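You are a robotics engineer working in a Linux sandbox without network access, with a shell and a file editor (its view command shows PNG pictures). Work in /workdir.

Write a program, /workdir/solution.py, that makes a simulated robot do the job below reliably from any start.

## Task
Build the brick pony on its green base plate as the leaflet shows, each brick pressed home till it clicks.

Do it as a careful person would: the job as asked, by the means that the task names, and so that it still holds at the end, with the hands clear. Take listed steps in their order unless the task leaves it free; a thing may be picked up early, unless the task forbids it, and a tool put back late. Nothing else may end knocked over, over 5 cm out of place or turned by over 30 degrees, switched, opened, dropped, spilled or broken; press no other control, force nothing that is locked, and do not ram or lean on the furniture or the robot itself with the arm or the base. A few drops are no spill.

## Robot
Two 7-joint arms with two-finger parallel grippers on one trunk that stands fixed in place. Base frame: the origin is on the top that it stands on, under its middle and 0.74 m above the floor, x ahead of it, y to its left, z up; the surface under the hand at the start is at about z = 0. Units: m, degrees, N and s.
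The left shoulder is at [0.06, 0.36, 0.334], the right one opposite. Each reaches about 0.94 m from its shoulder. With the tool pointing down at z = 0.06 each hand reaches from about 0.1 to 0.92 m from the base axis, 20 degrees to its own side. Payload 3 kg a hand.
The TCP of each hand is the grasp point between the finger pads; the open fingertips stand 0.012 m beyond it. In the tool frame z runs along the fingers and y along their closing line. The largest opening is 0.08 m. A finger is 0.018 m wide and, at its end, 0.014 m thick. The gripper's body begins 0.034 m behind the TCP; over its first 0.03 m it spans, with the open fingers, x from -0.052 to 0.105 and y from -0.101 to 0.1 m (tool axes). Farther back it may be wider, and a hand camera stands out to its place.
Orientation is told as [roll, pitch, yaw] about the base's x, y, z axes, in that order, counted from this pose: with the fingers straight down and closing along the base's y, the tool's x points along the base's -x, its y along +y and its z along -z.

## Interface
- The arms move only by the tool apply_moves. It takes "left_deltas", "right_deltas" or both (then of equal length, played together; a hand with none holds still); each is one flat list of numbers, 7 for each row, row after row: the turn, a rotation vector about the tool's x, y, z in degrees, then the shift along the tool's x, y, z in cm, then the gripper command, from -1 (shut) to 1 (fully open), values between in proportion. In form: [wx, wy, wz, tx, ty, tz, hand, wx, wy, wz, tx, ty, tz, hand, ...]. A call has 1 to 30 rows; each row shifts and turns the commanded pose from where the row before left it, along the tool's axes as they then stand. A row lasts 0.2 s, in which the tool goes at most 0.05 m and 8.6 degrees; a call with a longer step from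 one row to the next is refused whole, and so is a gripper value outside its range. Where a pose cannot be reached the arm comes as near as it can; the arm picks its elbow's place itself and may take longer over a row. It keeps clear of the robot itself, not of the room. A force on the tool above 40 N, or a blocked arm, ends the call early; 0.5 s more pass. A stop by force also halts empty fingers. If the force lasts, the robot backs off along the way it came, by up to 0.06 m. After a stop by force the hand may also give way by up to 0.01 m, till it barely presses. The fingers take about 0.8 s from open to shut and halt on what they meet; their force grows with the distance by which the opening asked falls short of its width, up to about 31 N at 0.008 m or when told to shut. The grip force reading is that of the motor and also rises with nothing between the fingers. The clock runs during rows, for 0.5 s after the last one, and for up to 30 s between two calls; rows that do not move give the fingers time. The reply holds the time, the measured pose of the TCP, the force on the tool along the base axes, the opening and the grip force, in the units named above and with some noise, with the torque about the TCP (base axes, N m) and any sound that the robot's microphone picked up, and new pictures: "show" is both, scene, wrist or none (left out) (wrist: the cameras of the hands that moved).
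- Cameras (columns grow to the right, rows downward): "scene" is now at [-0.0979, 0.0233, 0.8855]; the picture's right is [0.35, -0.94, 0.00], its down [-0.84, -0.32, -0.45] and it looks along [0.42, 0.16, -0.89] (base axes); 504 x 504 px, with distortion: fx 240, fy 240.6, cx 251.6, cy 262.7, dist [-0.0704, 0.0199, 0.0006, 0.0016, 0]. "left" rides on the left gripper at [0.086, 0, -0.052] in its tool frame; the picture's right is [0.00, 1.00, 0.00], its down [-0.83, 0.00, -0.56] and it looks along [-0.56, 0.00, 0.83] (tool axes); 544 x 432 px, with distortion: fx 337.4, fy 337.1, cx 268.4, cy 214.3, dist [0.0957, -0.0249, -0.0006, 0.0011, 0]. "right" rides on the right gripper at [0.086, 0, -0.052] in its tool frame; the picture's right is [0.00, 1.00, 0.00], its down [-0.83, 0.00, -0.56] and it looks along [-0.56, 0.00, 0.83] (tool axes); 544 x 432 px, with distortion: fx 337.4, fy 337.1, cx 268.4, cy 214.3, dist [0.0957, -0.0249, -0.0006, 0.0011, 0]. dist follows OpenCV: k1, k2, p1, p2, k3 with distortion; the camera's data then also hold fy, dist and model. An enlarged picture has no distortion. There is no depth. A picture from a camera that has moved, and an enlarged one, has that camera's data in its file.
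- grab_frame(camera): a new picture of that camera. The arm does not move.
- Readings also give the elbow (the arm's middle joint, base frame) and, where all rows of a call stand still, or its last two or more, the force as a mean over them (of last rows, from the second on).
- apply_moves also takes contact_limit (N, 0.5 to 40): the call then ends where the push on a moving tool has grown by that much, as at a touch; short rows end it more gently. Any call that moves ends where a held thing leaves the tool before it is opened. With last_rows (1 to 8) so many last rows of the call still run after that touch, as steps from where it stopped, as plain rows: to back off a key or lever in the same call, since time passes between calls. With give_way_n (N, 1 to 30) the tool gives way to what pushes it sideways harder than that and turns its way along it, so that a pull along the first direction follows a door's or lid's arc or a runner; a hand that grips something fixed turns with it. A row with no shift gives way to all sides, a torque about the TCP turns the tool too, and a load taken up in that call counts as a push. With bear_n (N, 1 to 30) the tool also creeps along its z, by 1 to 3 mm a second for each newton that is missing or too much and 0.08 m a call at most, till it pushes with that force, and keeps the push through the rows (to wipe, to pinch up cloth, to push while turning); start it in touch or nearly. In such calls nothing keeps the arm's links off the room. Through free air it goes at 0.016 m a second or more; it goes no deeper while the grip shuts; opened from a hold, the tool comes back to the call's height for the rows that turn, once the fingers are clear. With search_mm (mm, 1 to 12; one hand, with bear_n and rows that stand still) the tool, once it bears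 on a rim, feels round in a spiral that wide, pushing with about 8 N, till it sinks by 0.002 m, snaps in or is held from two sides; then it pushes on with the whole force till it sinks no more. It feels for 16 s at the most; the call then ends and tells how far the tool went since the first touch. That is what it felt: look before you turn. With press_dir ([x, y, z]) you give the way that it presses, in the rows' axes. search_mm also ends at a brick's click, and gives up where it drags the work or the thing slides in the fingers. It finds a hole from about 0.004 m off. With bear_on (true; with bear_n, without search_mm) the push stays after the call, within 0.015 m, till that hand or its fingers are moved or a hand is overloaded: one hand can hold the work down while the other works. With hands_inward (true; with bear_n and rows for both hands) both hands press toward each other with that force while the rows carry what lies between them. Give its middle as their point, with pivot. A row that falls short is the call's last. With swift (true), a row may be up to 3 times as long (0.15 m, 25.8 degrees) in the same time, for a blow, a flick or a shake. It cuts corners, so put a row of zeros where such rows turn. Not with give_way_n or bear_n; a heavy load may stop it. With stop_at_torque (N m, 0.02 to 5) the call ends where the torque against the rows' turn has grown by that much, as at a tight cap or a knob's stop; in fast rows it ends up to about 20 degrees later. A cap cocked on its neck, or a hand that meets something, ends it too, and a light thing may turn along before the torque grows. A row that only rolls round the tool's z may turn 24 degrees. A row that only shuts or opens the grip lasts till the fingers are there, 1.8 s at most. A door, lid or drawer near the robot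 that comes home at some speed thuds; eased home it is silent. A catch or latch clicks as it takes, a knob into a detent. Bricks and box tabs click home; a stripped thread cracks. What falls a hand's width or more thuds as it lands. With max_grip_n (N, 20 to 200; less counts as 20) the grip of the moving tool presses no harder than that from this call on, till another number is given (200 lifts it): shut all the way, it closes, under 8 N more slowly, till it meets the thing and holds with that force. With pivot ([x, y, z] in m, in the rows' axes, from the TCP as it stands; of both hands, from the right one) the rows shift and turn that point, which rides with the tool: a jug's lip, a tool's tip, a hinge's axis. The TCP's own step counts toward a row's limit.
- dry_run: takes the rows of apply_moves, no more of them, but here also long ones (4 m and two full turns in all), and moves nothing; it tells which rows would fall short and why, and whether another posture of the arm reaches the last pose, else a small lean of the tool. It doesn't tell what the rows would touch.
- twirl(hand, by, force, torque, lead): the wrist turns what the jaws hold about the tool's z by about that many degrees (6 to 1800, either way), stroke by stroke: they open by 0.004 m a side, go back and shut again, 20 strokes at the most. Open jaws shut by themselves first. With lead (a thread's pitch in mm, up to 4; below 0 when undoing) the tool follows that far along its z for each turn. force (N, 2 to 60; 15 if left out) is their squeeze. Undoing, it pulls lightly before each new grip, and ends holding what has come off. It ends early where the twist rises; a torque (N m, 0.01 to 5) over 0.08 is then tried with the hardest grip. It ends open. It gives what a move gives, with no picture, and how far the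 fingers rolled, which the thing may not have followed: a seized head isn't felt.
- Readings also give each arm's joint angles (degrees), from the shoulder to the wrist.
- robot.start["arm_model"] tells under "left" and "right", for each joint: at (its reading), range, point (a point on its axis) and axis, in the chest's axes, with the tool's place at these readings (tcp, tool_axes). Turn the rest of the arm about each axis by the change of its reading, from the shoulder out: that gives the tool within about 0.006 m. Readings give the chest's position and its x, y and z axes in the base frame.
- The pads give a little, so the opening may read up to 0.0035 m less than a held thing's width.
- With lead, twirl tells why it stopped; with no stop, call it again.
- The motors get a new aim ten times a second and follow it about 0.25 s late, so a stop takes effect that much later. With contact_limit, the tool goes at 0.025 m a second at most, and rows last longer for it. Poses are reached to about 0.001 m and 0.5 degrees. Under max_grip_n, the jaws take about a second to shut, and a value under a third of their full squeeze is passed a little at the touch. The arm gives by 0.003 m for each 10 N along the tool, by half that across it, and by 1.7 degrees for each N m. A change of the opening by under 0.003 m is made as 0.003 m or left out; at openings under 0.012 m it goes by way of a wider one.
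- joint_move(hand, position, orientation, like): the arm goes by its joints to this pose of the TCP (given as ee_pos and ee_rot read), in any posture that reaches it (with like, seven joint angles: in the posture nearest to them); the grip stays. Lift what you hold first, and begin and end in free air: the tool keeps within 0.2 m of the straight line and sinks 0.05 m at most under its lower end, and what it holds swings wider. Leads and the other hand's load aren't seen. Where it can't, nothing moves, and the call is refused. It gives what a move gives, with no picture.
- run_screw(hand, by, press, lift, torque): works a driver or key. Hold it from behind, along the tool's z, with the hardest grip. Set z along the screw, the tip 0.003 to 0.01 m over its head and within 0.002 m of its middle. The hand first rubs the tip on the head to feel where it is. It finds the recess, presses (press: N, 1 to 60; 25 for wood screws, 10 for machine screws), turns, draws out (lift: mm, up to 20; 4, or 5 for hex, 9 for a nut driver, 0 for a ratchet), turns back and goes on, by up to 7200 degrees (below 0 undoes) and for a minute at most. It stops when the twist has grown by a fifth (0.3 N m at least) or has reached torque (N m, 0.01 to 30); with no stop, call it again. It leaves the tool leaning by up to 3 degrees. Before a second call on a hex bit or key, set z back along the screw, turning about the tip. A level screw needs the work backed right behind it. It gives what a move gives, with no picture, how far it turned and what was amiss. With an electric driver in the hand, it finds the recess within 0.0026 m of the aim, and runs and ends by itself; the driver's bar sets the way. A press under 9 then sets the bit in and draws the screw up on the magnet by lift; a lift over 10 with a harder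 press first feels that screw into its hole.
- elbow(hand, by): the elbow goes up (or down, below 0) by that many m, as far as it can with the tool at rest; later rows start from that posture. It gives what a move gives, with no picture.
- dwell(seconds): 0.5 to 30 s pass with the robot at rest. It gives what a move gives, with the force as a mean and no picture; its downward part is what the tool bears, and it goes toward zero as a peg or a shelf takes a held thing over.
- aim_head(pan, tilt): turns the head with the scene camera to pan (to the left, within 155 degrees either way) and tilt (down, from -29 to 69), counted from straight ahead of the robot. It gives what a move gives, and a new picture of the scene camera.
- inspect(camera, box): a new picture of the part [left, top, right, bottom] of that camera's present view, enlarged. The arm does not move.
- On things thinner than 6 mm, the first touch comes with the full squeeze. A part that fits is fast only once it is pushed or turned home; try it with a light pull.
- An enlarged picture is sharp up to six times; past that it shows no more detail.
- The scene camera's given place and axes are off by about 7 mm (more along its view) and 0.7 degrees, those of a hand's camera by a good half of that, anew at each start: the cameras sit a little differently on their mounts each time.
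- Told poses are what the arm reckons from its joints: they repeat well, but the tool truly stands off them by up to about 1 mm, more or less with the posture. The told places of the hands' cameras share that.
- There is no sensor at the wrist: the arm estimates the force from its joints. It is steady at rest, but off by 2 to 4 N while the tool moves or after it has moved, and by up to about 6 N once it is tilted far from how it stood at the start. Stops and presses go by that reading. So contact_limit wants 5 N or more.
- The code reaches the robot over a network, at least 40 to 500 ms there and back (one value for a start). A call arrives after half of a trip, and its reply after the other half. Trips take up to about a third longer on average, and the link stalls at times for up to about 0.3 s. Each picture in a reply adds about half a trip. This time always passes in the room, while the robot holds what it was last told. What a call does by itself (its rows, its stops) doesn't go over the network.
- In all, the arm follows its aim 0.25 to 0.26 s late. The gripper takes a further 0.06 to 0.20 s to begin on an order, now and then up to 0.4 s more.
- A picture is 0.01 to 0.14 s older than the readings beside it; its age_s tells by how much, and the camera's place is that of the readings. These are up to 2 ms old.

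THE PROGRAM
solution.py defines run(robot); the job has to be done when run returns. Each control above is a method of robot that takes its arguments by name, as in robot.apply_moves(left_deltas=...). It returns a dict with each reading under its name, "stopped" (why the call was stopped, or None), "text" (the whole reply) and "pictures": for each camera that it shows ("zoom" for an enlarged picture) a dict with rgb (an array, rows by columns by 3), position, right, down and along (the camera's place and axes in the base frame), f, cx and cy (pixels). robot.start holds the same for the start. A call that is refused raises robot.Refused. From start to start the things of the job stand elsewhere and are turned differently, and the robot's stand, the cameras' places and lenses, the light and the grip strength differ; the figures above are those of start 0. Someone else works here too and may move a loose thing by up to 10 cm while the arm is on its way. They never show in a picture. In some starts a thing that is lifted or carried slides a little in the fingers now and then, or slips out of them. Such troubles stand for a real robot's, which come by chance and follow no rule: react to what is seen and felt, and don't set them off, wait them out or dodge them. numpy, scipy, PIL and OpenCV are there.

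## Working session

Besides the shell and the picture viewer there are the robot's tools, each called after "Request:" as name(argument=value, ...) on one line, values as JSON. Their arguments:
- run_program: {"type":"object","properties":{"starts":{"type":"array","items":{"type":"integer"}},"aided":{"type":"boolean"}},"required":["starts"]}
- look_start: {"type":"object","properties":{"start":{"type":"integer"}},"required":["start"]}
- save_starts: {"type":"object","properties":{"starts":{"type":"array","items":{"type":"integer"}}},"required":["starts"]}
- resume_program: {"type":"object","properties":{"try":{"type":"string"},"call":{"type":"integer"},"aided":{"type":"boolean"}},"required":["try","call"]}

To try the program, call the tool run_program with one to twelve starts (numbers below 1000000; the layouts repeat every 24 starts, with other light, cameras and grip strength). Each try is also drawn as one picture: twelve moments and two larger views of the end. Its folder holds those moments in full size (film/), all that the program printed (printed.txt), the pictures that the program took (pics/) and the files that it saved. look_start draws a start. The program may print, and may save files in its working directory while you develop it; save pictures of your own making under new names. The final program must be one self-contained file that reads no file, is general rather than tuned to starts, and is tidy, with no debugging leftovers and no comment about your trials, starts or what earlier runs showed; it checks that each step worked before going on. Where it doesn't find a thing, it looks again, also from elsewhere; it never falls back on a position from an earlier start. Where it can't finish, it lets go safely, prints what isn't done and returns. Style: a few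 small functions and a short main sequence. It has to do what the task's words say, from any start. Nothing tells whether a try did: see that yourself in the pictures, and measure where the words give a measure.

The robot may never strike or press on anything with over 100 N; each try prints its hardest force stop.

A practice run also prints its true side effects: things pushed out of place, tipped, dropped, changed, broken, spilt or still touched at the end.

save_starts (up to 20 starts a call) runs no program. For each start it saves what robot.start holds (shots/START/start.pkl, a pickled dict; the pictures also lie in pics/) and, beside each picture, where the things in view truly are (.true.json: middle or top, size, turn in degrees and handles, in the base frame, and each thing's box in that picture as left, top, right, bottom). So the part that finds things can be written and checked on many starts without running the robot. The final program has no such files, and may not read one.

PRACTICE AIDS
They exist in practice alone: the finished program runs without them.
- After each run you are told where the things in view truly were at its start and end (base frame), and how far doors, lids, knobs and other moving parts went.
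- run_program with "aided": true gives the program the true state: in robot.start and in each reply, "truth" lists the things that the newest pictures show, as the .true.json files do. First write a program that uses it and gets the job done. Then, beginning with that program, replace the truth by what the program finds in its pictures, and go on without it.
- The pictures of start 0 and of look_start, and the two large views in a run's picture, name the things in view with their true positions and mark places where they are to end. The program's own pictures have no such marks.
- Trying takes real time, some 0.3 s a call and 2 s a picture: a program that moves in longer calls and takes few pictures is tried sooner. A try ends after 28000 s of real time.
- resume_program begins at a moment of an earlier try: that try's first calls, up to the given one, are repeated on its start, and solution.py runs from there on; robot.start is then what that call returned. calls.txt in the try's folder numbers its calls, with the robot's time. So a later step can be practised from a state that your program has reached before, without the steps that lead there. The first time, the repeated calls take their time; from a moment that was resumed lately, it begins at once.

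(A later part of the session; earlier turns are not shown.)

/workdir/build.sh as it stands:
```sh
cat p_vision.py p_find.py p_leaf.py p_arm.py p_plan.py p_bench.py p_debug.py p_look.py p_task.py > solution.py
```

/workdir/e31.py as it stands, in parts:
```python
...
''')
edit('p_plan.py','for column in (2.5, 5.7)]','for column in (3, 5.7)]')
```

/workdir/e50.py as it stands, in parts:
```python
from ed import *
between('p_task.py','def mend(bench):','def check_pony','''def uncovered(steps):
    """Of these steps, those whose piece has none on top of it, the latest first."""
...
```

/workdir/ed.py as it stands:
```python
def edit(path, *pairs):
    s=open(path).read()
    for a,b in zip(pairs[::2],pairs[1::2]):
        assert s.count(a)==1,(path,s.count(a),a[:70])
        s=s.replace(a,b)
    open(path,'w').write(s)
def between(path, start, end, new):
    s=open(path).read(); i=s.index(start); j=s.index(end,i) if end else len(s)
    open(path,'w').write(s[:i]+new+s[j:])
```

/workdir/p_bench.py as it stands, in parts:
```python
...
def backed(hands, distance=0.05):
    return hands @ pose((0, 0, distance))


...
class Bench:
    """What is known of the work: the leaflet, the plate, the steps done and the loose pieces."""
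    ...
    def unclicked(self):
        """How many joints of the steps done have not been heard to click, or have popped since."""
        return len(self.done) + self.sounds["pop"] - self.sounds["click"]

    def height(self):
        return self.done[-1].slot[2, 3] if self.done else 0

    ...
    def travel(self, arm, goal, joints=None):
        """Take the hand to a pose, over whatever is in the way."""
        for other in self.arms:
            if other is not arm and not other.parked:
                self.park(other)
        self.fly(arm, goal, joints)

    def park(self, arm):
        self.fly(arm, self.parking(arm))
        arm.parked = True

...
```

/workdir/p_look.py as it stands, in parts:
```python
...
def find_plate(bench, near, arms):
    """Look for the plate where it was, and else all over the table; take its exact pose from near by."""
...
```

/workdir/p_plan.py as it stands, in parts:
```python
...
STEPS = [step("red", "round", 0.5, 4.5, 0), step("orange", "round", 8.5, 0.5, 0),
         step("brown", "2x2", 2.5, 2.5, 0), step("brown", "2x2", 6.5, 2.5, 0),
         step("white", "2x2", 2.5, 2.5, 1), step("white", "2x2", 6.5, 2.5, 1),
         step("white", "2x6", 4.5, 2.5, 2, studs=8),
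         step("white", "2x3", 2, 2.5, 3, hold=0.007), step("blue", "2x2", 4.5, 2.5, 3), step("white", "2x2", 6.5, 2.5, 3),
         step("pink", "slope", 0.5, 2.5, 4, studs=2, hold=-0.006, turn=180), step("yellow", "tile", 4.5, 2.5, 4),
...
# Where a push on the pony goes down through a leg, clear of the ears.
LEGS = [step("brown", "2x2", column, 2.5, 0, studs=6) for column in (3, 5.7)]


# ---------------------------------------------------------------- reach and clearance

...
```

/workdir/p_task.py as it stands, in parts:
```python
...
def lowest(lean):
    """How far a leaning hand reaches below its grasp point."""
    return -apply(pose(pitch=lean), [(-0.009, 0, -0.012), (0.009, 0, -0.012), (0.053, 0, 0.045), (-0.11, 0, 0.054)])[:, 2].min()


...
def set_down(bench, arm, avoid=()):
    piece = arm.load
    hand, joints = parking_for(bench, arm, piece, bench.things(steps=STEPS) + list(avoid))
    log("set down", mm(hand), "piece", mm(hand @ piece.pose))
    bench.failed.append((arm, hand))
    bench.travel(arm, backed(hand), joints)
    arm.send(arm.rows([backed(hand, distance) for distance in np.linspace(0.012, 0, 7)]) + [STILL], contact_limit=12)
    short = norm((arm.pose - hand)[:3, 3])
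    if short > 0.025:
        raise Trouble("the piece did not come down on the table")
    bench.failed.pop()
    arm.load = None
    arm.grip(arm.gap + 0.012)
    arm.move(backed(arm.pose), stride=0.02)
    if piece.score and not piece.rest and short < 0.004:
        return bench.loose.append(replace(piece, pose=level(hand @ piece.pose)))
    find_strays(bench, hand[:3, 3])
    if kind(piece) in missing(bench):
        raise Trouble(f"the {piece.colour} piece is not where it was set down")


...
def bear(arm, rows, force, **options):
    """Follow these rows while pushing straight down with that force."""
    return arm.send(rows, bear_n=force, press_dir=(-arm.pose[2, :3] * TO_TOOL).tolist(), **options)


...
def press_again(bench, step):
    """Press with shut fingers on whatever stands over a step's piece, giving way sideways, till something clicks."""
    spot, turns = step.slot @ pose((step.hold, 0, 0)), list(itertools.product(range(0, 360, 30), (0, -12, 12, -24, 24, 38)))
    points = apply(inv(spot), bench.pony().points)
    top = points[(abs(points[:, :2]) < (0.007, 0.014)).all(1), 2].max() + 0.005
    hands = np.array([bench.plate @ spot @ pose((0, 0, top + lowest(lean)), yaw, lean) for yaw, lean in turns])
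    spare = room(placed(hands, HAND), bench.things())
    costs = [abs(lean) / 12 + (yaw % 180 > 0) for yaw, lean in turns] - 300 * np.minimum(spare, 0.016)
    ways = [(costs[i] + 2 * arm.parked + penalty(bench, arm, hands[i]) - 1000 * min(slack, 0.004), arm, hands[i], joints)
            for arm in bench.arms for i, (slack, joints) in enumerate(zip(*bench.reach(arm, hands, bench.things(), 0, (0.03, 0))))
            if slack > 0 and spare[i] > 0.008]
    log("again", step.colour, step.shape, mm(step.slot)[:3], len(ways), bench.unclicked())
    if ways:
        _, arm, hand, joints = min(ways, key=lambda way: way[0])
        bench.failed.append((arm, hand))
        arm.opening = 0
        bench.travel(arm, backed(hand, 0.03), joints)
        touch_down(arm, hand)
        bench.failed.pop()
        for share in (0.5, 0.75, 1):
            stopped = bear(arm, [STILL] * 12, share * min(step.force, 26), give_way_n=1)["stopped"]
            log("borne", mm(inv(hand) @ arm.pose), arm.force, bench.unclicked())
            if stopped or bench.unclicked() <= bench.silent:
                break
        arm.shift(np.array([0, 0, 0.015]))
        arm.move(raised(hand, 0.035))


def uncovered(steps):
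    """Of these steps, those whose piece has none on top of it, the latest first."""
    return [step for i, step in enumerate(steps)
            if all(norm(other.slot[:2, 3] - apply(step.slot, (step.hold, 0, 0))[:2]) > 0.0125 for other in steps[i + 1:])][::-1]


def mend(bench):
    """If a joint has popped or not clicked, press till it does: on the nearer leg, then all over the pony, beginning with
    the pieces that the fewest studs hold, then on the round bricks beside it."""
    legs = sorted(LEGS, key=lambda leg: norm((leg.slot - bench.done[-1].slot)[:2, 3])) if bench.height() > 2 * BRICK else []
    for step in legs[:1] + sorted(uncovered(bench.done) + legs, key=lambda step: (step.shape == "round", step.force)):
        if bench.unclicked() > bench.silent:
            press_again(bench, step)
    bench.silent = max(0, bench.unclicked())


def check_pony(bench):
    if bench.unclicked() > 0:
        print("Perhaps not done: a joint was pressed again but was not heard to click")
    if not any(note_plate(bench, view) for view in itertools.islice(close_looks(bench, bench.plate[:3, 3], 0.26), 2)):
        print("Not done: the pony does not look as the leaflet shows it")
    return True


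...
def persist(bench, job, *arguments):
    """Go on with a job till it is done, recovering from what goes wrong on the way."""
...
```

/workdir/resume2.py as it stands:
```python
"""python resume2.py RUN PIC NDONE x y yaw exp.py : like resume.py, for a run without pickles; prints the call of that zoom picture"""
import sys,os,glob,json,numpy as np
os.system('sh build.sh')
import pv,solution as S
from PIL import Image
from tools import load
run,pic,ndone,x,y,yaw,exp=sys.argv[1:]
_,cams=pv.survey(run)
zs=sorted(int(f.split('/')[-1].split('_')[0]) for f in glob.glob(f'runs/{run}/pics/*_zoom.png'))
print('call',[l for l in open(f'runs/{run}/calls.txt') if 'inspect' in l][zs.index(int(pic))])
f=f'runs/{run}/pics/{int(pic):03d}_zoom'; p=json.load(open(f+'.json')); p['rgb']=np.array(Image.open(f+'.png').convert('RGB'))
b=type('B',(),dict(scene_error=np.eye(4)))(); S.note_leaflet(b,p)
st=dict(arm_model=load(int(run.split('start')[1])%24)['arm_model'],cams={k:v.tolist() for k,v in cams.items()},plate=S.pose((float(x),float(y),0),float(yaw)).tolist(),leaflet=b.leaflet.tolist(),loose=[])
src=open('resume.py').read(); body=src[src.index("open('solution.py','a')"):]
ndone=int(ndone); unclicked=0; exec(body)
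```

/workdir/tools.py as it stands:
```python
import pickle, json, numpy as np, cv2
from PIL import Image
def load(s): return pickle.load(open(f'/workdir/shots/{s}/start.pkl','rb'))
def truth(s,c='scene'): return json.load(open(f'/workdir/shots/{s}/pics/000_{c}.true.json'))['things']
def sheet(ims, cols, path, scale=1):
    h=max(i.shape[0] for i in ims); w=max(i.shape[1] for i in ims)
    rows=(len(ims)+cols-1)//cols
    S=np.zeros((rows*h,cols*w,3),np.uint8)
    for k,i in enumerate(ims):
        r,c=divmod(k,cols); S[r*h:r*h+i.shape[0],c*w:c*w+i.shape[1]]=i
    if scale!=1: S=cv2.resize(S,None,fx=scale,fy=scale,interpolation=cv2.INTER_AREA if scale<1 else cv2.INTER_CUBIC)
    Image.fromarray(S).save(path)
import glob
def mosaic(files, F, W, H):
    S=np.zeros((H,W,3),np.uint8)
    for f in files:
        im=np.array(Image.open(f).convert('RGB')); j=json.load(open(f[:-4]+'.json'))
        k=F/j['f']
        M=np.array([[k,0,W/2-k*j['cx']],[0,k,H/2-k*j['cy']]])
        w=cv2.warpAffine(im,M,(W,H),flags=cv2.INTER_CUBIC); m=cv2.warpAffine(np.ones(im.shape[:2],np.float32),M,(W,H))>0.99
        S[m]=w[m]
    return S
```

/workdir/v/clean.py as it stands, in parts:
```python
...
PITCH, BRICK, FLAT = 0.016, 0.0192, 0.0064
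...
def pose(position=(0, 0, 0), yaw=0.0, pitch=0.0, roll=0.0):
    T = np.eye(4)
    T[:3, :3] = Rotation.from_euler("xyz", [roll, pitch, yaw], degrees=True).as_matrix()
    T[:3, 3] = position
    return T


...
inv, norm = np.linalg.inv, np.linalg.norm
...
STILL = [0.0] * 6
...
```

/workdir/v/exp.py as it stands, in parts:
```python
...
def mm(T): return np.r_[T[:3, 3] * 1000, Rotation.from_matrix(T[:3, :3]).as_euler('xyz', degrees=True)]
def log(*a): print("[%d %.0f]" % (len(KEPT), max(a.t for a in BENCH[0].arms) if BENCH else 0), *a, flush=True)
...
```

View /workdir/runs/051_start149/film.png

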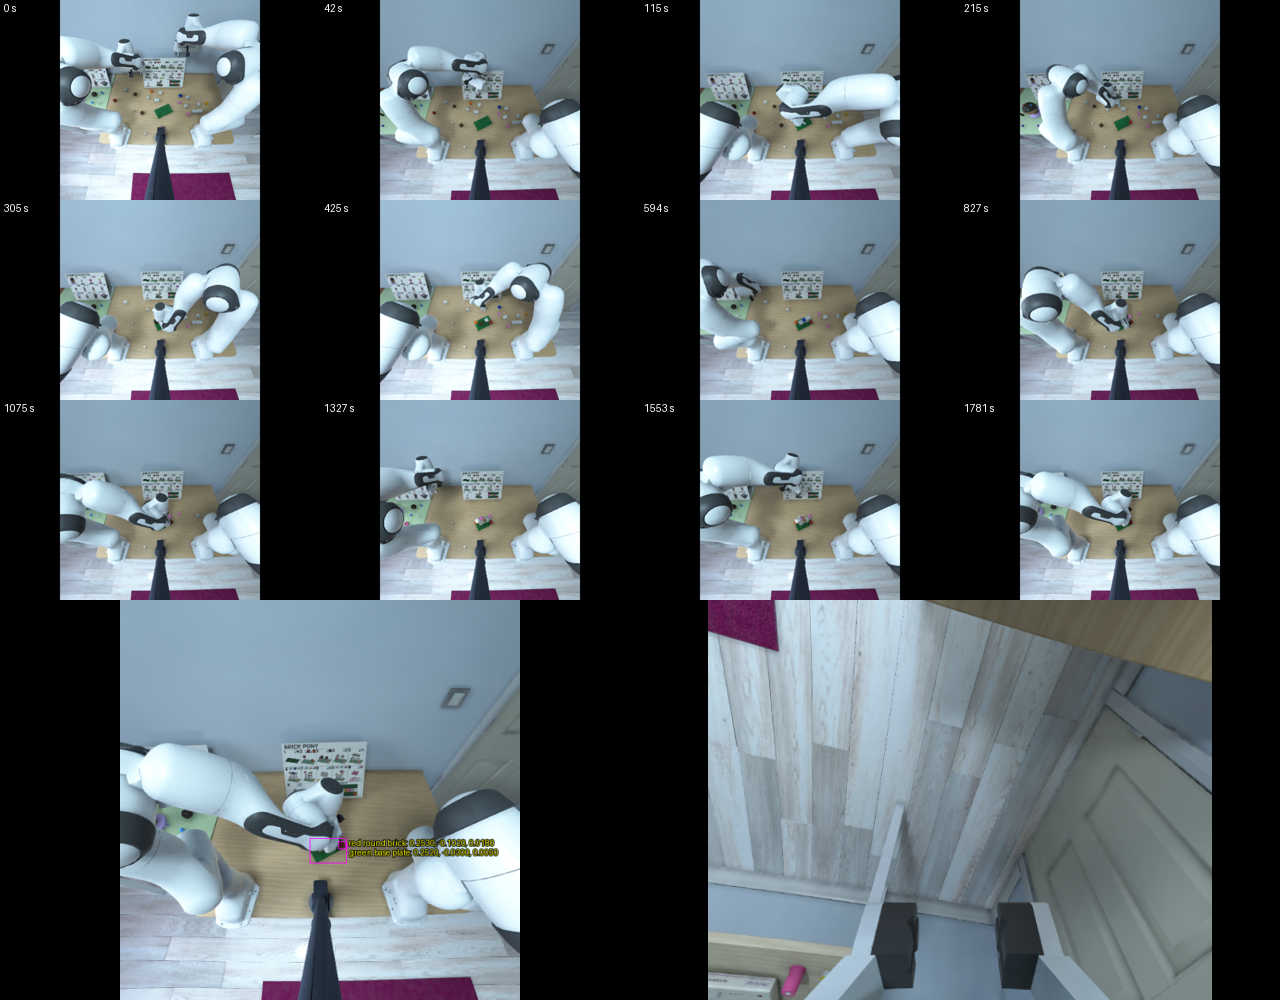

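```bash
cd /workdir && export OMP_NUM_THREADS=1; cat > e51.py <<'E'
from ed import *
between('p_task.py','def mend(bench):','def check_pony','''def mend(bench):
    """If a joint has popped or not clicked, press till it does: on the nearer leg, on the tail, all over the pony and on
    the round bricks beside it. A press may shift the plate or loosen another joint, so look each time, and go round twice."""
    legs = sorted(LEGS, key=lambda leg: norm((leg.slot - bench.done[-1].slot)[:2, 3])) if bench.height() > 2 * BRICK else []
    others = sorted(uncovered(bench.done) + legs, key=lambda step: (step is not TAIL, step.shape == "round"))
    for step in 2 * (legs[:1] + others):
        if bench.unclicked() > bench.silent:
            find_plate(bench, bench.plate[:3, 3], bench.arms)
            press_again(bench, step)
    bench.silent = max(0, bench.unclicked())


''')
edit('p_task.py','''        for share in (0.5, 0.75, 1):
            stopped = bear(arm, [STILL] * 12, share * min(step.force, 26), give_way_n=1)["stopped"]
            log("borne", mm(inv(hand) @ arm.pose), arm.force, bench.unclicked())
            if stopped or bench.unclicked() <= bench.silent:
                break
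''','''        for force in min(step.force, 26) * np.array([0.5, 0.75, 1]):
            if bench.unclicked() <= bench.silent or bear(arm, [STILL] * 12, float(force), give_way_n=1)["stopped"]:
                break
            log("borne", mm(inv(hand) @ arm.pose), arm.force, bench.unclicked())
''')
edit('p_plan.py','''for column in (3, 5.7)]
''','''for column in (3, 5.7)]
# The tail overhangs its two studs, so it easily comes loose.
TAIL = STEPS[10]
''')
E
python e51.py; cat > x11.py <<'E'
def experiment(bench):
    bench.sounds["pop"] += 1
    persist(bench, build, bench.done[-1])
    for arm in bench.arms:
        if not arm.parked: bench.park(arm)
    print("done", len(bench.done), bench.unclicked(), bench.sounds, "." * 2400)
E
z=$(ls runs/049_start157/pics/*zoom.png | sed 's/.*\///;s/_.*//' | sort -n | tail -1); python resume2.py 049_start157 $z 20 0.416 -0.063 132 x11.py; python -c "import solution"
```

```text
call 652 1217.8 s inspect
```

Request:
resume_program(try="049_start157", call=684)

```text
start 157: the program ran to its end; ended at 2508 s after 528 calls; force stops 0; side effects: none; picture: runs/052_start157/film.png
truly, at the start (base frame, m): green base plate middle [0.411, -0.062, 0.005], turned -46.0 degrees; orange round brick middle [0.362, 0.267, 0.012], turned -21.0 degrees; red round brick middle [0.148, 0.176, 0.012], turned 162.0 degrees; brown two-by-two brick middle [0.509, 0.331, 0.012], turned 163.0 degrees; brown two-by-two brick middle [0.283, 0.379, 0.012], turned 120.0 degrees; white two-by-two brick middle [0.243, 0.04, 0.012], turned -158.0 degrees; white two-by-two brick middle [0.45, -0.32, 0.012], turned 33.0 degrees; white two-by-six brick middle [0.118, -0.187, 0.012], turned -42.0 degrees; white two-by-three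 brick middle [0.263, 0.475, 0.012], turned -133.0 degrees; blue two-by-two brick middle [0.259, -0.394, 0.012], turned -39.0 degrees; white two-by-two brick middle [0.373, 0.094, 0.012], turned 8.0 degrees; pink two-by-two sloped brick middle [0.34, 0.191, 0.012], turned 143.0 degrees; yellow two-by-two building tile middle [0.275, -0.044, 0.003], turned -107.0 degrees; white two-by-two brick middle [0.209, 0.114, 0.012], turned 164.0 degrees; white two-by-three brick middle [0.147, 0.066, 0.012], turned -180.0 degrees; pink two-by-two sloped brick middle [0.189, 0.285, 0.012], turned 165.0 degrees
truly, at the end (base frame, m): green base plate middle [0.41, -0.051, 0.005], turned -47.0 degrees; orange round brick middle [0.389, 0.018, 0.018], turned -47.0 degrees; red round brick middle [0.431, -0.119, 0.018], turned 133.0 degrees; brown two-by-two brick middle [0.432, -0.074, 0.018], turned 133.0 degrees; brown two-by-two brick middle [0.388, -0.027, 0.018], turned 43.0 degrees; white two-by-two brick middle [0.432, -0.074, 0.037], turned -137.0 degrees; white two-by-two brick middle [0.388, -0.027, 0.095], turned 43.0 degrees; white two-by-six brick middle [0.41, -0.051, 0.057], turned -47.0 degrees; white two-by-three brick middle [0.383, -0.022, 0.114], turned 133.0 degrees; blue two-by-two brick middle [0.41, -0.051, 0.076], turned 133.0 degrees; white two-by-two brick middle [0.388, -0.027, 0.037], turned -47.0 degrees; pink two-by-two sloped brick middle [0.454, -0.097, 0.095], turned -46.0 degrees; yellow two-by-two building tile middle [0.41, -0.051, 0.087], turned -137.0 degrees; white two-by-two brick middle [0.388, -0.027, 0.076], turned 133.0 degrees; white two-by-three brick middle [0.438, -0.08, 0.076], turned 133.0 degrees; pink two-by-two sloped brick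 middle [0.399, -0.039, 0.133], turned -47.0 degrees
5 -11.6] [-75.17 -37.34  -0.  ] [ 0.07  0.12 -0.1 ] 1.7
done 20 1 Counter({'click': 21, 'pop': 2}) ........................................................................................................................................................................................................................................................................................................................................................................................................................................................................................................................................................................................................................................................................................................................................................................................................................................................................................................................................................................................................................................................................................................................................................................................................................................................................................................................................................................................................................................................................................................................................................................................................................................................................................................................................................................................................................................................................................................................................................................................................................................................................................................................................................................................................................................................................................................................................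........................................................................................................................................................
```

```bash
cd /workdir; cp old49/solution.py solution.py; grep -v -E "borne|elbow|short" runs/052_start157/printed.txt | cut -c1-130
```

```text
[2 1308] plate seen [415.13 -63.55   0.76   0.58  -0.09 131.96] 0.6910694626183822 0.3394271276104503
[2 1308] again brown 2x2 [19.2  0.   6.4] 13 1
[4 1349] plate seen [414.6  -62.48   0.96   0.5   -0.16 131.98] 0.6871963099451074 0.3527942466898349
[4 1349] again pink slope [-64.    0.   83.2] 67 1
[4 1386] told ['heard: pop']
[6 1405] plate seen [413.91 -62.18   1.46   0.52  -0.11 131.89] 0.6972901375415245 0.33568023546086034
[6 1405] again white peg [ 40.    8.  147.2] 125 2
[8 1447] plate seen [413.76 -62.4    1.37   0.57   0.   131.83] 0.6888521363791996 0.35180492791612594
[8 1447] again white peg [ 40.   -8.  147.2] 125 2
[10 1487] plate seen [413.35 -61.5    1.27   0.52   0.08 131.86] 0.6892231168451602 0.3511426508203556
[10 1487] again white slope [ 64.    0.  121.6] 4 2
[10 1502] told ["stopped in row 3 (left hand): the force on the tool changed by as much as was asked; the commanded pose now lies 
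[10 1502] TROUBLE the left hand did not get to its place: stopped in row 3 (left hand): the force on the tool changed by as much a
[13 1515] plate seen [413.78 -61.77   1.1    0.51  -0.02 131.92] 0.6957734231262 0.36378008956920144
[15 1531] plate seen [413.58 -61.24   0.98   0.48  -0.09 131.87] 0.6856210398600829 0.351877753843958
[15 1531] again brown 2x2 [19.2  0.   6.4] 13 2
[17 1573] plate seen [412.9  -60.34   0.97  -0.12  -0.11 132.03] 0.5644443377371016 0.3270043031833169
[17 1573] again pink slope [-64.    0.   83.2] 67 2
[19 1629] plate seen [411.51 -59.13   1.13   0.44  -0.12 131.85] 0.6781721930929757 0.32974808998224714
[19 1629] again white peg [ 40.    8.  147.2] 125 2
[21 1669] plate seen [411.27 -58.92   1.26   0.48   0.08 131.64] 0.6727927352592217 0.3395678645841817
[21 1669] again white peg [ 40.   -8.  147.2] 124 2
[23 1725] plate seen [410.85 -57.84   1.3    0.39   0.07 131.54] 0.6842912085129541 0.37126957344597145
[23 1725] again white slope [ 64.    0.  121.6] 4 2
[25 1780] plate seen [411.61 -59.03   0.43   0.5   -0.53 131.39] 0.598930917964799 0.35616599276080046
[25 1780] again yellow tile [ 0.   0.  83.2] 0 2
[27 1797] plate seen [411.86 -59.1    1.35   0.37   0.17 131.34] 0.6722142731899552 0.36303779328869085
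[27 1797] again white 2x3 [-40.   0.  64.] 4 2
[27 1826] told ['heard: click']
[29 1840] plate seen [412.45 -59.84   0.88   0.39   0.28 131.36] 0.6953320267741115 0.36019019239243877
[29 1840] again brown 2x2 [19.2  0.   6.4] 13 1
[31 1883] plate seen [411.37 -58.36   0.47   0.4   -0.18 131.44] 0.6954144794372864 0.3657626695779668
[31 1883] again brown 2x2 [-24.    0.    6.4] 15 1
[33 1925] plate seen [410.96 -57.77   0.43   0.46  -0.17 131.4 ] 0.6899220561851733 0.3531346282382482
[33 1925] again orange round [ 64.  -32.    6.4] 0 1
[35 1944] plate seen [411.22 -57.72   0.37   0.36  -0.12 131.37] 0.6961475149991092 0.35431197502698675
[35 1944] again red round [-64.   32.    6.4] 5 1
[37 1996] plate seen [411.46 -55.63   0.62   0.43  -0.17 132.7 ] 0.6974543052757864 0.36425663918061946
[37 1996] again brown 2x2 [19.2  0.   6.4] 13 1
[39 2050] plate seen [410.91 -55.18   0.72   0.39  -0.01 132.65] 0.6827476054094582 0.34062578452127945
[39 2050] again pink slope [-64.    0.   83.2] 67 1
[41 2105] plate seen [410.46 -54.69   0.9    0.33  -0.03 132.61] 0.699739685769419 0.36498296972362665
[41 2105] again white peg [ 40.    8.  147.2] 123 1
[43 2161] plate seen [410.3  -54.93   0.93   0.42  -0.02 132.58] 0.6994582965254791 0.3437386687792805
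[43 2161] again white peg [ 40.   -8.  147.2] 123 1
[45 2216] plate seen [409.45 -53.69   1.25   0.38   0.01 132.52] 0.6769634979286753 0.3603877927088865
[45 2216] again white slope [ 64.    0.  121.6] 4 1
[47 2272] plate seen [409.92 -54.29   1.07   0.21   0.16 132.36] 0.6948379862874136 0.34787326539677926
[47 2272] again yellow tile [ 0.   0.  83.2] 0 1
[49 2292] plate seen [409.81 -54.64   1.32   0.25   0.13 132.3 ] 0.6834052883390457 0.3606439423541608
[49 2292] again white 2x3 [-40.   0.  64.] 4 1
[51 2334] plate seen [410.04 -54.32   1.01   0.25   0.18 132.3 ] 0.6842267796880867 0.36596533917663987
[51 2334] again brown 2x2 [19.2  0.   6.4] 13 1
[53 2390] plate seen [409.17 -53.24   0.62   0.2   -0.12 132.45] 0.6814221735194257 0.3624990452379657
[53 2390] again brown 2x2 [-24.    0.    6.4] 15 1
[55 2434] plate seen [409.17 -53.39   0.53   0.27  -0.05 132.49] 0.6858552859155517 0.3372193673011604
[55 2434] again orange round [ 64.  -32.    6.4] 0 1
[57 2452] plate seen [409.22 -53.39   0.71   0.22  -0.09 132.48] 0.6787920667715206 0.3607558295015054
[57 2452] again red round [-64.   32.    6.4] 5 1
done 20 1 Counter({'click': 21, 'pop': 2}) .......................................................................................
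```

```bash
cd /workdir && export OMP_NUM_THREADS=1; cat > e52.py <<'E'
from ed import *
edit('p_plan.py','''# The tail overhangs its two studs, so it easily comes loose.
TAIL = STEPS[10]
''','''# The tail and the brick under it overhang their studs, so they easily come loose.
RUMP = STEPS[10], STEPS[7]
''')
edit('p_task.py','step is not TAIL','step not in RUMP','on the nearer leg, on the tail, all over','on the nearer leg, on the rump, all over',
'''    spot, turns = step.slot @ pose((step.hold, 0, 0)), list(itertools.product(range(0, 360, 30), (0, -12, 12, -24, 24, 38)))
''','''    spot = step.slot @ pose((step.hold, 0, 0))
    tries = list(itertools.product((0, 0.003), range(0, 360, 30), (0, -12, 12, -24, 24, 38)))
''',
'''pose((0, 0, top + lowest(lean)), yaw, lean) for yaw, lean in turns])''','''pose((along, 0, top + lowest(lean)), yaw, lean) for along, yaw, lean in tries])''',
'''(yaw % 180 > 0) for yaw, lean in turns]''','''(yaw % 180 > 0) + (along > 0) for along, yaw, lean in tries]''',
'''        bench.failed.append((arm, hand))
        arm.opening = 0
        bench.travel(arm, backed(hand, 0.03), joints)
''','''        bench.failed.append((arm, hand))
        log("  way", arm.side, mm(inv(bench.plate @ spot) @ hand))
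        arm.opening = 0
        bench.travel(arm, backed(hand, 0.03), joints)
''')
E
python e52.py; sh build.sh; cat > t85.py <<'E'
import time,numpy as np,solution as S
from tools import load
class R: start=load(0)
b=S.Bench(R); b.leaflet=S.pose((0.62,0.1,0))
def stop(*a): raise S.Trouble
b.travel=stop
for plate in (S.pose((0.416,-0.063,0),132),S.pose((0.258,-0.032,0),8)):
  for n in (11,16,20):
    b.plate=plate; b.done=S.STEPS[:n]; print('--',n)
    for s in S.uncovered(b.done)+S.LEGS:
        b.failed.clear(); t=time.time()
        try: S.press_again(b,s)
        except S.Trouble: pass
print(time.time()-t)
E
python t85.py | sed 's/^\[0 0\] //' | paste -sd' ' | sed 's/ again /\n/g; s/ -- /\n-- /g' | tr -s ' '
```

```text
-- 11
pink slope [-64. 0. 83.2] 272 11 way left [ 0. 0. 40.3 0. 0. 180. ]
white 2x2 [32. 0. 64.] 250 11 way left [ 0. -0. 40.3 0. 0. -0. ]
blue 2x2 [ 0. 0. 64.] 253 11 way right [ 0. 0. 40.3 0. 0. -0. ]
white 2x3 [-40. 0. 64.] 89 11 way right [ 0. 0. 40.3 0. 0. -0. ]
orange round [ 64. -32. 6.4] 60 11 way right [ 3. 0. 42.92 -0. 24. -0. ]
red round [-64. 32. 6.4] 9 11 way left [ 0. 0. 43.3 0. 38. 120. ]
brown 2x2 [-24. 0. 6.4] 262 11 way right [ 0. 0. 97.9 0. 0. -0. ]
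brown 2x2 [19.2 0. 6.4] 249 11 way right [ 0. -0. 97.9 0. 0. -0. ]
-- 16
pink slope [ 16. 0. 121.6] 254 16 way right [ 0. 0. 40.3 0. 0. 0. ]
white 1x2 [ 40. 0. 121.6] 254 16 way left [ 0. 0. 40.3 0. 0. -0. ]
yellow tile [ 0. 0. 83.2] 0 16
pink slope [-64. 0. 83.2] 210 16 way left [ 0. 0. 40.3 0. 0. 180. ]
white 2x3 [-40. 0. 64.] 32 16 way right [ 0. 0. 41.91 0. 12. 180. ]
orange round [ 64. -32. 6.4] 0 16
red round [-64. 32. 6.4] 9 16 way left [ 0. 0. 43.3 0. 38. 120. ]
brown 2x2 [-24. 0. 6.4] 36 16 way right [ 0. 0. 100.52 0. 24. 180. ]
brown 2x2 [19.2 0. 6.4] 254 16 way right [ 0. -0. 155.5 0. 0. -0. ]
-- 20
white peg [ 40. 8. 147.2] 250 20 way left [-0. -0. 40.3 0. 0. -0. ]
white peg [ 40. -8. 147.2] 250 20 way right [ 0. 0. 40.3 0. 0. 180. ]
white slope [ 64. 0. 121.6] 16 20 way right [ 3. 0. 40.3 0. 0. -0. ]
yellow tile [ 0. 0. 83.2] 0 20
pink slope [-64. 0. 83.2] 134 20 way left [ 0. 0. 40.3 0. 0. 180. ]
white 2x3 [-40. 0. 64.] 16 20 way left [ 0. 0. 42.92 0. 24. 180. ]
orange round [ 64. -32. 6.4] 0 20
red round [-64. 32. 6.4] 9 20 way left [ 0. 0. 43.3 0. 38. 120. ]
brown 2x2 [-24. 0. 6.4] 28 20 way right [ 0. 0. 100.52 0. 24. 180. ]
brown 2x2 [19.2 0. 6.4] 22 20 way left [ 0. -0. 163.51 -0. 12. -0. ]
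-- 11
pink slope [-64. 0. 83.2] 206 11 way left [ 0. 0. 40.3 0. 0. 0. ]
white 2x2 [32. 0. 64.] 236 11 way left [ 0. 0. 40.3 0. 0. 180. ]
blue 2x2 [ 0. 0. 64.] 222 11 way right [ 0. 0. 40.3 0. 0. 0. ]
white 2x3 [-40. 0. 64.] 70 11 way right [ 0. 0. 40.3 0. 0. 0. ]
orange round [ 64. -32. 6.4] 68 11 way right [ 0. 0. 42.92 0. 24. -60. ]
red round [-64. 32. 6.4] 3 11 way right [ 0. 0. 42.92 0. 24. 90. ]
brown 2x2 [-24. 0. 6.4] 216 11 way left [ 0. 0. 97.9 0. 0. 0. ]
brown 2x2 [19.2 0. 6.4] 232 11 way left [ 0. 0. 97.9 0. 0. 180. ]
-- 16
pink slope [ 16. 0. 121.6] 236 16 way left [ 0. 0. 40.3 0. 0. 180. ]
white 1x2 [ 40. 0. 121.6] 243 16 way right [ 0. 0. 40.3 0. 0. 180. ]
yellow tile [ 0. 0. 83.2] 0 16
pink slope [-64. 0. 83.2] 152 16 way left [ 0. 0. 40.3 0. 0. 0. ]
white 2x3 [-40. 0. 64.] 20 16 way right [ 0. 0. 41.91 0. 12. 180. ]
orange round [ 64. -32. 6.4] 0 16
red round [-64. 32. 6.4] 3 16 way right [ 0. 0. 42.92 0. 24. 90. ]
brown 2x2 [-24. 0. 6.4] 20 16 way left [ 0. 0. 100.52 0. 24. 180. ]
brown 2x2 [19.2 0. 6.4] 236 16 way left [ 0. 0. 155.5 0. 0. 180. ]
-- 20
white peg [ 40. 8. 147.2] 250 20 way left [ 0. -0. 40.3 0. 0. 0. ]
white peg [ 40. -8. 147.2] 252 20 way left [ 0. 0. 40.3 0. 0. 0. ]
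white slope [ 64. 0. 121.6] 16 20 way right [ 3. 0. 40.3 0. 0. 0. ]
yellow tile [ 0. 0. 83.2] 0 20
pink slope [-64. 0. 83.2] 86 20 way right [ 0. 0. 40.3 0. 0. 180. ]
white 2x3 [-40. 0. 64.] 6 20 way left [ 0. 0. 42.92 0. 24. 180. ]
orange round [ 64. -32. 6.4] 0 20
red round [-64. 32. 6.4] 3 20 way right [ 0. 0. 42.92 0. 24. 90. ]
brown 2x2 [-24. 0. 6.4] 12 20 way left [ 0. 0. 100.52 0. 24. 180. ]
brown 2x2 [19.2 0. 6.4] 24 20 way right [ 0. 0. 163.51 0. -12. 180. ] 1.1685867309570312
```

```bash
cd /workdir && export OMP_NUM_THREADS=1; grep -n "robot\.\(inspect\|aim_head\|grab_frame\|dry_run\|elbow\|apply_moves\|dwell\)" p_*.py | cut -c1-170; python resume2.py 040_start105 643 16 0.301 -0.1145 -1 x11.py; python -c "import solution"
```

```text
p_arm.py:104:            reply = self.read(self.robot.apply_moves(**self.deltas(rows[first:first + 30]), **options))
p_arm.py:114:        text = self.listen(self.robot.dry_run(**self.deltas(rows)))["text"]
p_arm.py:140:            self.read(self.robot.elbow(hand=self.side, by=wanted - actual))
p_arm.py:149:        picture, = self.listen(self.robot.grab_frame(camera=self.side))["pictures"].values()
p_look.py:236:    picture, = bench.arms[0].listen(bench.robot.inspect(camera="scene", box=[100, 110, 404, 414]))["pictures"].values()
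p_look.py:261:    bench.robot.aim_head(pan=0, tilt=58)
call 590 1112.6 s inspect
```

Request:
resume_program(try="040_start105", call=590)

```text
start 105: the program ran to its end; ended at 1202 s after 38 calls; force stops 0; side effects: none; picture: runs/053_start105/film.png
truly, at the start (base frame, m): green base plate middle [0.303, -0.113, 0.005], turned -180.0 degrees; orange round brick middle [0.437, -0.08, 0.012], turned 155.0 degrees; red round brick middle [0.461, 0.188, 0.012], turned -93.0 degrees; brown two-by-two brick middle [0.191, 0.07, 0.012], turned -124.0 degrees; brown two-by-two brick middle [0.262, 0.108, 0.012], turned -150.0 degrees; white two-by-two brick middle [0.08, -0.107, 0.012], turned 59.0 degrees; white two-by-two brick middle [0.294, -0.257, 0.012], turned -123.0 degrees; white two-by-six brick middle [0.353, -0.478, 0.012], turned -1.0 degrees; white two-by-three brick middle [0.108, -0.039, 0.012], turned 16.0 degrees; blue two-by-two brick middle [0.438, -0.243, 0.012], turned 152.0 degrees; white two-by-two brick middle [0.479, -0.143, 0.012], turned 24.0 degrees; pink two-by-two sloped brick middle [0.218, 0.224, 0.012], turned -153.0 degrees; yellow two-by-two building tile middle [0.226, -0.231, 0.003], turned 37.0 degrees; white two-by-two brick middle [0.395, 0.178, 0.012], turned -110.0 degrees; white two-by-three brick middle [0.331, 0.036, 0.012], turned 72.0 degrees; pink two-by-two sloped brick middle [0.131, 0.16, 0.012], turned 143.0 degrees
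truly, at the end (base frame, m): green base plate middle [0.301, -0.115, 0.005], turned 179.0 degrees; orange round brick middle [0.364, -0.148, 0.018], turned 179.0 degrees; red round brick middle [0.237, -0.081, 0.018], turned -91.0 degrees; brown two-by-two brick middle [0.269, -0.114, 0.018], turned 179.0 degrees; brown two-by-two brick middle [0.333, -0.115, 0.018], turned 179.0 degrees; white two-by-two brick middle [0.333, -0.115, 0.095], turned -91.0 degrees; white two-by-two brick middle [0.333, -0.115, 0.076], turned -91.0 degrees; white two-by-six brick middle [0.301, -0.115, 0.057], turned -1.0 degrees; white two-by-three brick middle [0.341, -0.115, 0.114], turned 179.0 degrees; blue two-by-two brick middle [0.301, -0.114, 0.076], turned 179.0 degrees; white two-by-two brick middle [0.269, -0.114, 0.037], turned -1.0 degrees; pink two-by-two sloped brick middle [0.317, -0.115, 0.133], turned 179.0 degrees; yellow two-by-two building tile middle [0.301, -0.114, 0.087], turned 179.0 degrees; white two-by-two brick middle [0.333, -0.115, 0.037], turned 179.0 degrees; white two-by-three brick middle [0.261, -0.114, 0.076], turned -1.0 degrees; pink two-by-two sloped brick middle [0.237, -0.113, 0.095], turned 179.0 degrees
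9 -16. ] [-75.18 -37.3   -0.  ] [ 0.22 -0.05  0.4 ] 1.5
done 16 0 Counter({'click': 17, 'pop': 1}) .............................................................................................................................................................................................................................................................................................................................................................................................................................................................................................................................................................................................................................................................................................................................................................................................................................................................................................................................................................................................................................................................................................................................................................................................................................................................................................................................................................................................................................................................................................................................................................................................................................................................................................................................................................................................................................................................................................................................................................................................................................................................................................................................................................................................................................................................................................................................................................................................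...................................................................................................
```

```bash
cd /workdir && export OMP_NUM_THREADS=1; grep -v -E "borne|elbow|short" runs/053_start105/printed.txt | cut -c1-130; python resume2.py 040_start102 904 20 0.299 0.1375 89.3 x11.py; python -c "import solution"
```

```text
[1 1120] plate seen [ 300.14 -115.54    0.31   -0.2     0.25   -1.12] 0.7229039671377658 0.4362112014384673
[1 1120] again brown 2x2 [19.2  0.   6.4] 250 1
[1 1120]   way left [ -0.    0.  155.5   0.    0.   -0. ]
[2 1160] plate seen [ 300.41 -115.35   -0.15   -0.31    0.1    -0.98] 0.7328796918718536 0.4480605842003974
[2 1160] again pink slope [-64.    0.   83.2] 136 1
[2 1160]   way left [  0.   -0.   40.3   0.    0.  180. ]
[2 1187] told ['heard: click']
done 16 0 Counter({'click': 17, 'pop': 1}) .......................................................................................
call 847 1593.4 s inspect
```

Request:
resume_program(try="040_start102", call=887)

```text
start 102: the program ran to its end; ended at 1767 s after 41 calls; force stops 0; side effects: none; picture: runs/054_start102/film.png
truly, at the start (base frame, m): green base plate middle [0.306, 0.141, 0.005], turned -92.0 degrees; orange round brick middle [0.235, 0.329, 0.012], turned -8.0 degrees; brown two-by-two brick middle [0.432, 0.059, 0.012], turned 96.0 degrees; white two-by-two brick middle [0.198, -0.285, 0.012], turned 116.0 degrees; white two-by-two brick middle [0.31, -0.266, 0.012], turned -163.0 degrees; white two-by-six brick middle [0.399, -0.185, 0.012], turned 23.0 degrees; white two-by-three brick middle [0.326, 0.415, 0.012], turned 34.0 degrees; blue two-by-two brick middle [0.263, -0.194, 0.012], turned -10.0 degrees; white two-by-two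 brick middle [0.214, 0.383, 0.012], turned -88.0 degrees; pink two-by-two sloped brick middle [0.283, -0.013, 0.012], turned 71.0 degrees; yellow two-by-two building tile middle [0.33, -0.101, 0.003], turned 82.0 degrees; white two-by-two brick middle [0.079, 0.14, 0.012], turned -115.0 degrees; white two-by-three brick middle [0.409, 0.144, 0.012], turned 77.0 degrees; pink two-by-two sloped brick middle [0.192, 0.153, 0.012], turned -130.0 degrees; white one-by-two brick middle [0.424, 0.4, 0.012], turned 79.0 degrees; white two-by-two sloped brick middle [0.161, -0.188, 0.012], turned -37.0 degrees
truly, at the end (base frame, m): green base plate middle [0.301, 0.137, 0.005], turned -91.0 degrees; orange round brick middle [0.334, 0.2, 0.018], turned 89.0 degrees; red round brick middle [0.267, 0.074, 0.018], turned 89.0 degrees; brown two-by-two brick middle [0.301, 0.169, 0.018], turned 179.0 degrees; white two-by-two brick middle [0.301, 0.169, 0.076], turned 179.0 degrees; white two-by-two brick middle [0.3, 0.105, 0.037], turned 179.0 degrees; white two-by-six brick middle [0.301, 0.137, 0.057], turned 89.0 degrees; white two-by-three brick middle [0.301, 0.177, 0.114], turned -91.0 degrees; blue two-by-two brick middle [0.301, 0.137, 0.076], turned -1.0 degrees; white two-by-two brick middle [0.301, 0.169, 0.095], turned 179.0 degrees; pink two-by-two sloped brick middle [0.3, 0.073, 0.095], turned -91.0 degrees; yellow two-by-two building tile middle [0.301, 0.137, 0.087], turned 89.0 degrees; white two-by-two brick middle [0.301, 0.169, 0.037], turned 179.0 degrees; white two-by-three brick middle [0.3, 0.097, 0.076], turned 89.0 degrees; pink two-by-two sloped brick middle [0.301, 0.153, 0.133], turned -91.0 degrees; white one-by-two brick middle [0.301,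 0.177, 0.133], turned 179.0 degrees
38.2 -13.4] [-75.17 -37.28  -0.  ] [0.17 0.15 0.2 ] 1.0
done 20 0 Counter({'click': 21, 'pop': 1}) ........................................................................................................................................................................................................................................................................................................................................................................................................................................................................................................................................................................................................................................................................................................................................................................................................................................................................................................................................................................................................................................................................................................................................................................................................................................................................................................................................................................................................................................................................................................................................................................................................................................................................................................................................................................................................................................................................................................................................................................................................................................................................................................................................................................................................................................................................................................................................................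........................................................................................................................................
```

```bash
cd /workdir && export OMP_NUM_THREADS=1; grep -v -E "borne|elbow|short" runs/054_start102/printed.txt | cut -c1-130; python clean.py; diff old49/solution.py solution.py
```

```text
[1 1687] plate seen [301.04 135.85   0.68  -0.06   0.22  88.61] 0.7700753780057005 0.4115086128268332
[1 1687] again brown 2x2 [19.2  0.   6.4] 13 1
[1 1687]   way left [  0.   -0.  161.9   0.    0.    0. ]
[2 1732] plate seen [300.4  136.32   0.45   0.06   0.08  88.79] 0.7414898209463695 0.3911924745016252
[2 1732] again pink slope [-64.    0.   83.2] 118 1
[2 1732]   way left [ 0.   -0.   41.91 -0.   12.   -0.  ]
[2 1755] told ['heard: click']
done 20 0 Counter({'click': 21, 'pop': 1}) .......................................................................................
undefined []
unused []
unused attrs set()
1785 lines; longest 132 ; over 140: 0
655a656,657
> # The tail and the brick under it overhang their studs, so they easily come loose.
> RUMP = STEPS[10], STEPS[7]
1670c1672,1673
<     spot, turns = step.slot @ pose((step.hold, 0, 0)), list(itertools.product(range(0, 360, 30), (0, -12, 12, -24, 24, 38)))
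---
>     spot = step.slot @ pose((step.hold, 0, 0))
>     tries = list(itertools.product((0, 0.003), range(0, 360, 30), (0, -12, 12, -24, 24, 38)))
1673c1676
<     hands = np.array([bench.plate @ spot @ pose((0, 0, top + lowest(lean)), yaw, lean) for yaw, lean in turns])
---
>     hands = np.array([bench.plate @ spot @ pose((along, 0, top + lowest(lean)), yaw, lean) for along, yaw, lean in tries])
1675c1678
<     costs = [abs(lean) / 12 + (yaw % 180 > 0) for yaw, lean in turns] - 300 * np.minimum(spare, 0.016)
---
>     costs = [abs(lean) / 12 + (yaw % 180 > 0) + (along > 0) for along, yaw, lean in tries] - 300 * np.minimum(spare, 0.016)
1680a1684
>         bench.failed.append((arm, hand))
1684,1686c1688,1690
<         for share in (0.5, 0.75, 1):
<             stopped = bear(arm, [STILL] * 12, share * min(step.force, 26), give_way_n=1)["stopped"]
<             if stopped or bench.unclicked() <= bench.silent:
---
>         bench.failed.pop()
>         for force in min(step.force, 26) * np.array([0.5, 0.75, 1]):
>             if bench.unclicked() <= bench.silent or bear(arm, [STILL] * 12, float(force), give_way_n=1)["stopped"]:
1691a1696,1701
> def uncovered(steps):
>     """Of these steps, those whose piece has none on top of it, the latest first."""
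>     return [step for i, step in enumerate(steps)
>             if all(norm(other.slot[:2, 3] - apply(step.slot, (step.hold, 0, 0))[:2]) > 0.0125 for other in steps[i + 1:])][::-1]
> 
> 
1693,1696c1703,1707
<     """If a joint has popped or not clicked, press on the pony till it does: on the nearer leg, the top pieces, the other leg."""
<     top = [step for step in bench.done[::-1] if step.slot[2, 3] == bench.height()]
<     legs = sorted(LEGS, key=lambda leg: norm((leg.slot - top[0].slot)[:2, 3])) if bench.height() > 2 * BRICK else []
<     for step in legs[:1] + top + legs[1:]:
---
>     """If a joint has popped or not clicked, press till it does: on the nearer leg, on the rump, all over the pony and on
>     the round bricks beside it. A press may shift the plate or loosen another joint, so look each time, and go round twice."""
>     legs = sorted(LEGS, key=lambda leg: norm((leg.slot - bench.done[-1].slot)[:2, 3])) if bench.height() > 2 * BRICK else []
>     others = sorted(uncovered(bench.done) + legs, key=lambda step: (step not in RUMP, step.shape == "round"))
>     for step in 2 * (legs[:1] + others):
1697a1709
>             find_plate(bench, bench.plate[:3, 3], bench.arms)
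```

```bash
cd /workdir; grep -c -E "log\(|#DBG|pickle|open\(" solution.py; python -c "import solution"
```

```text
4
```

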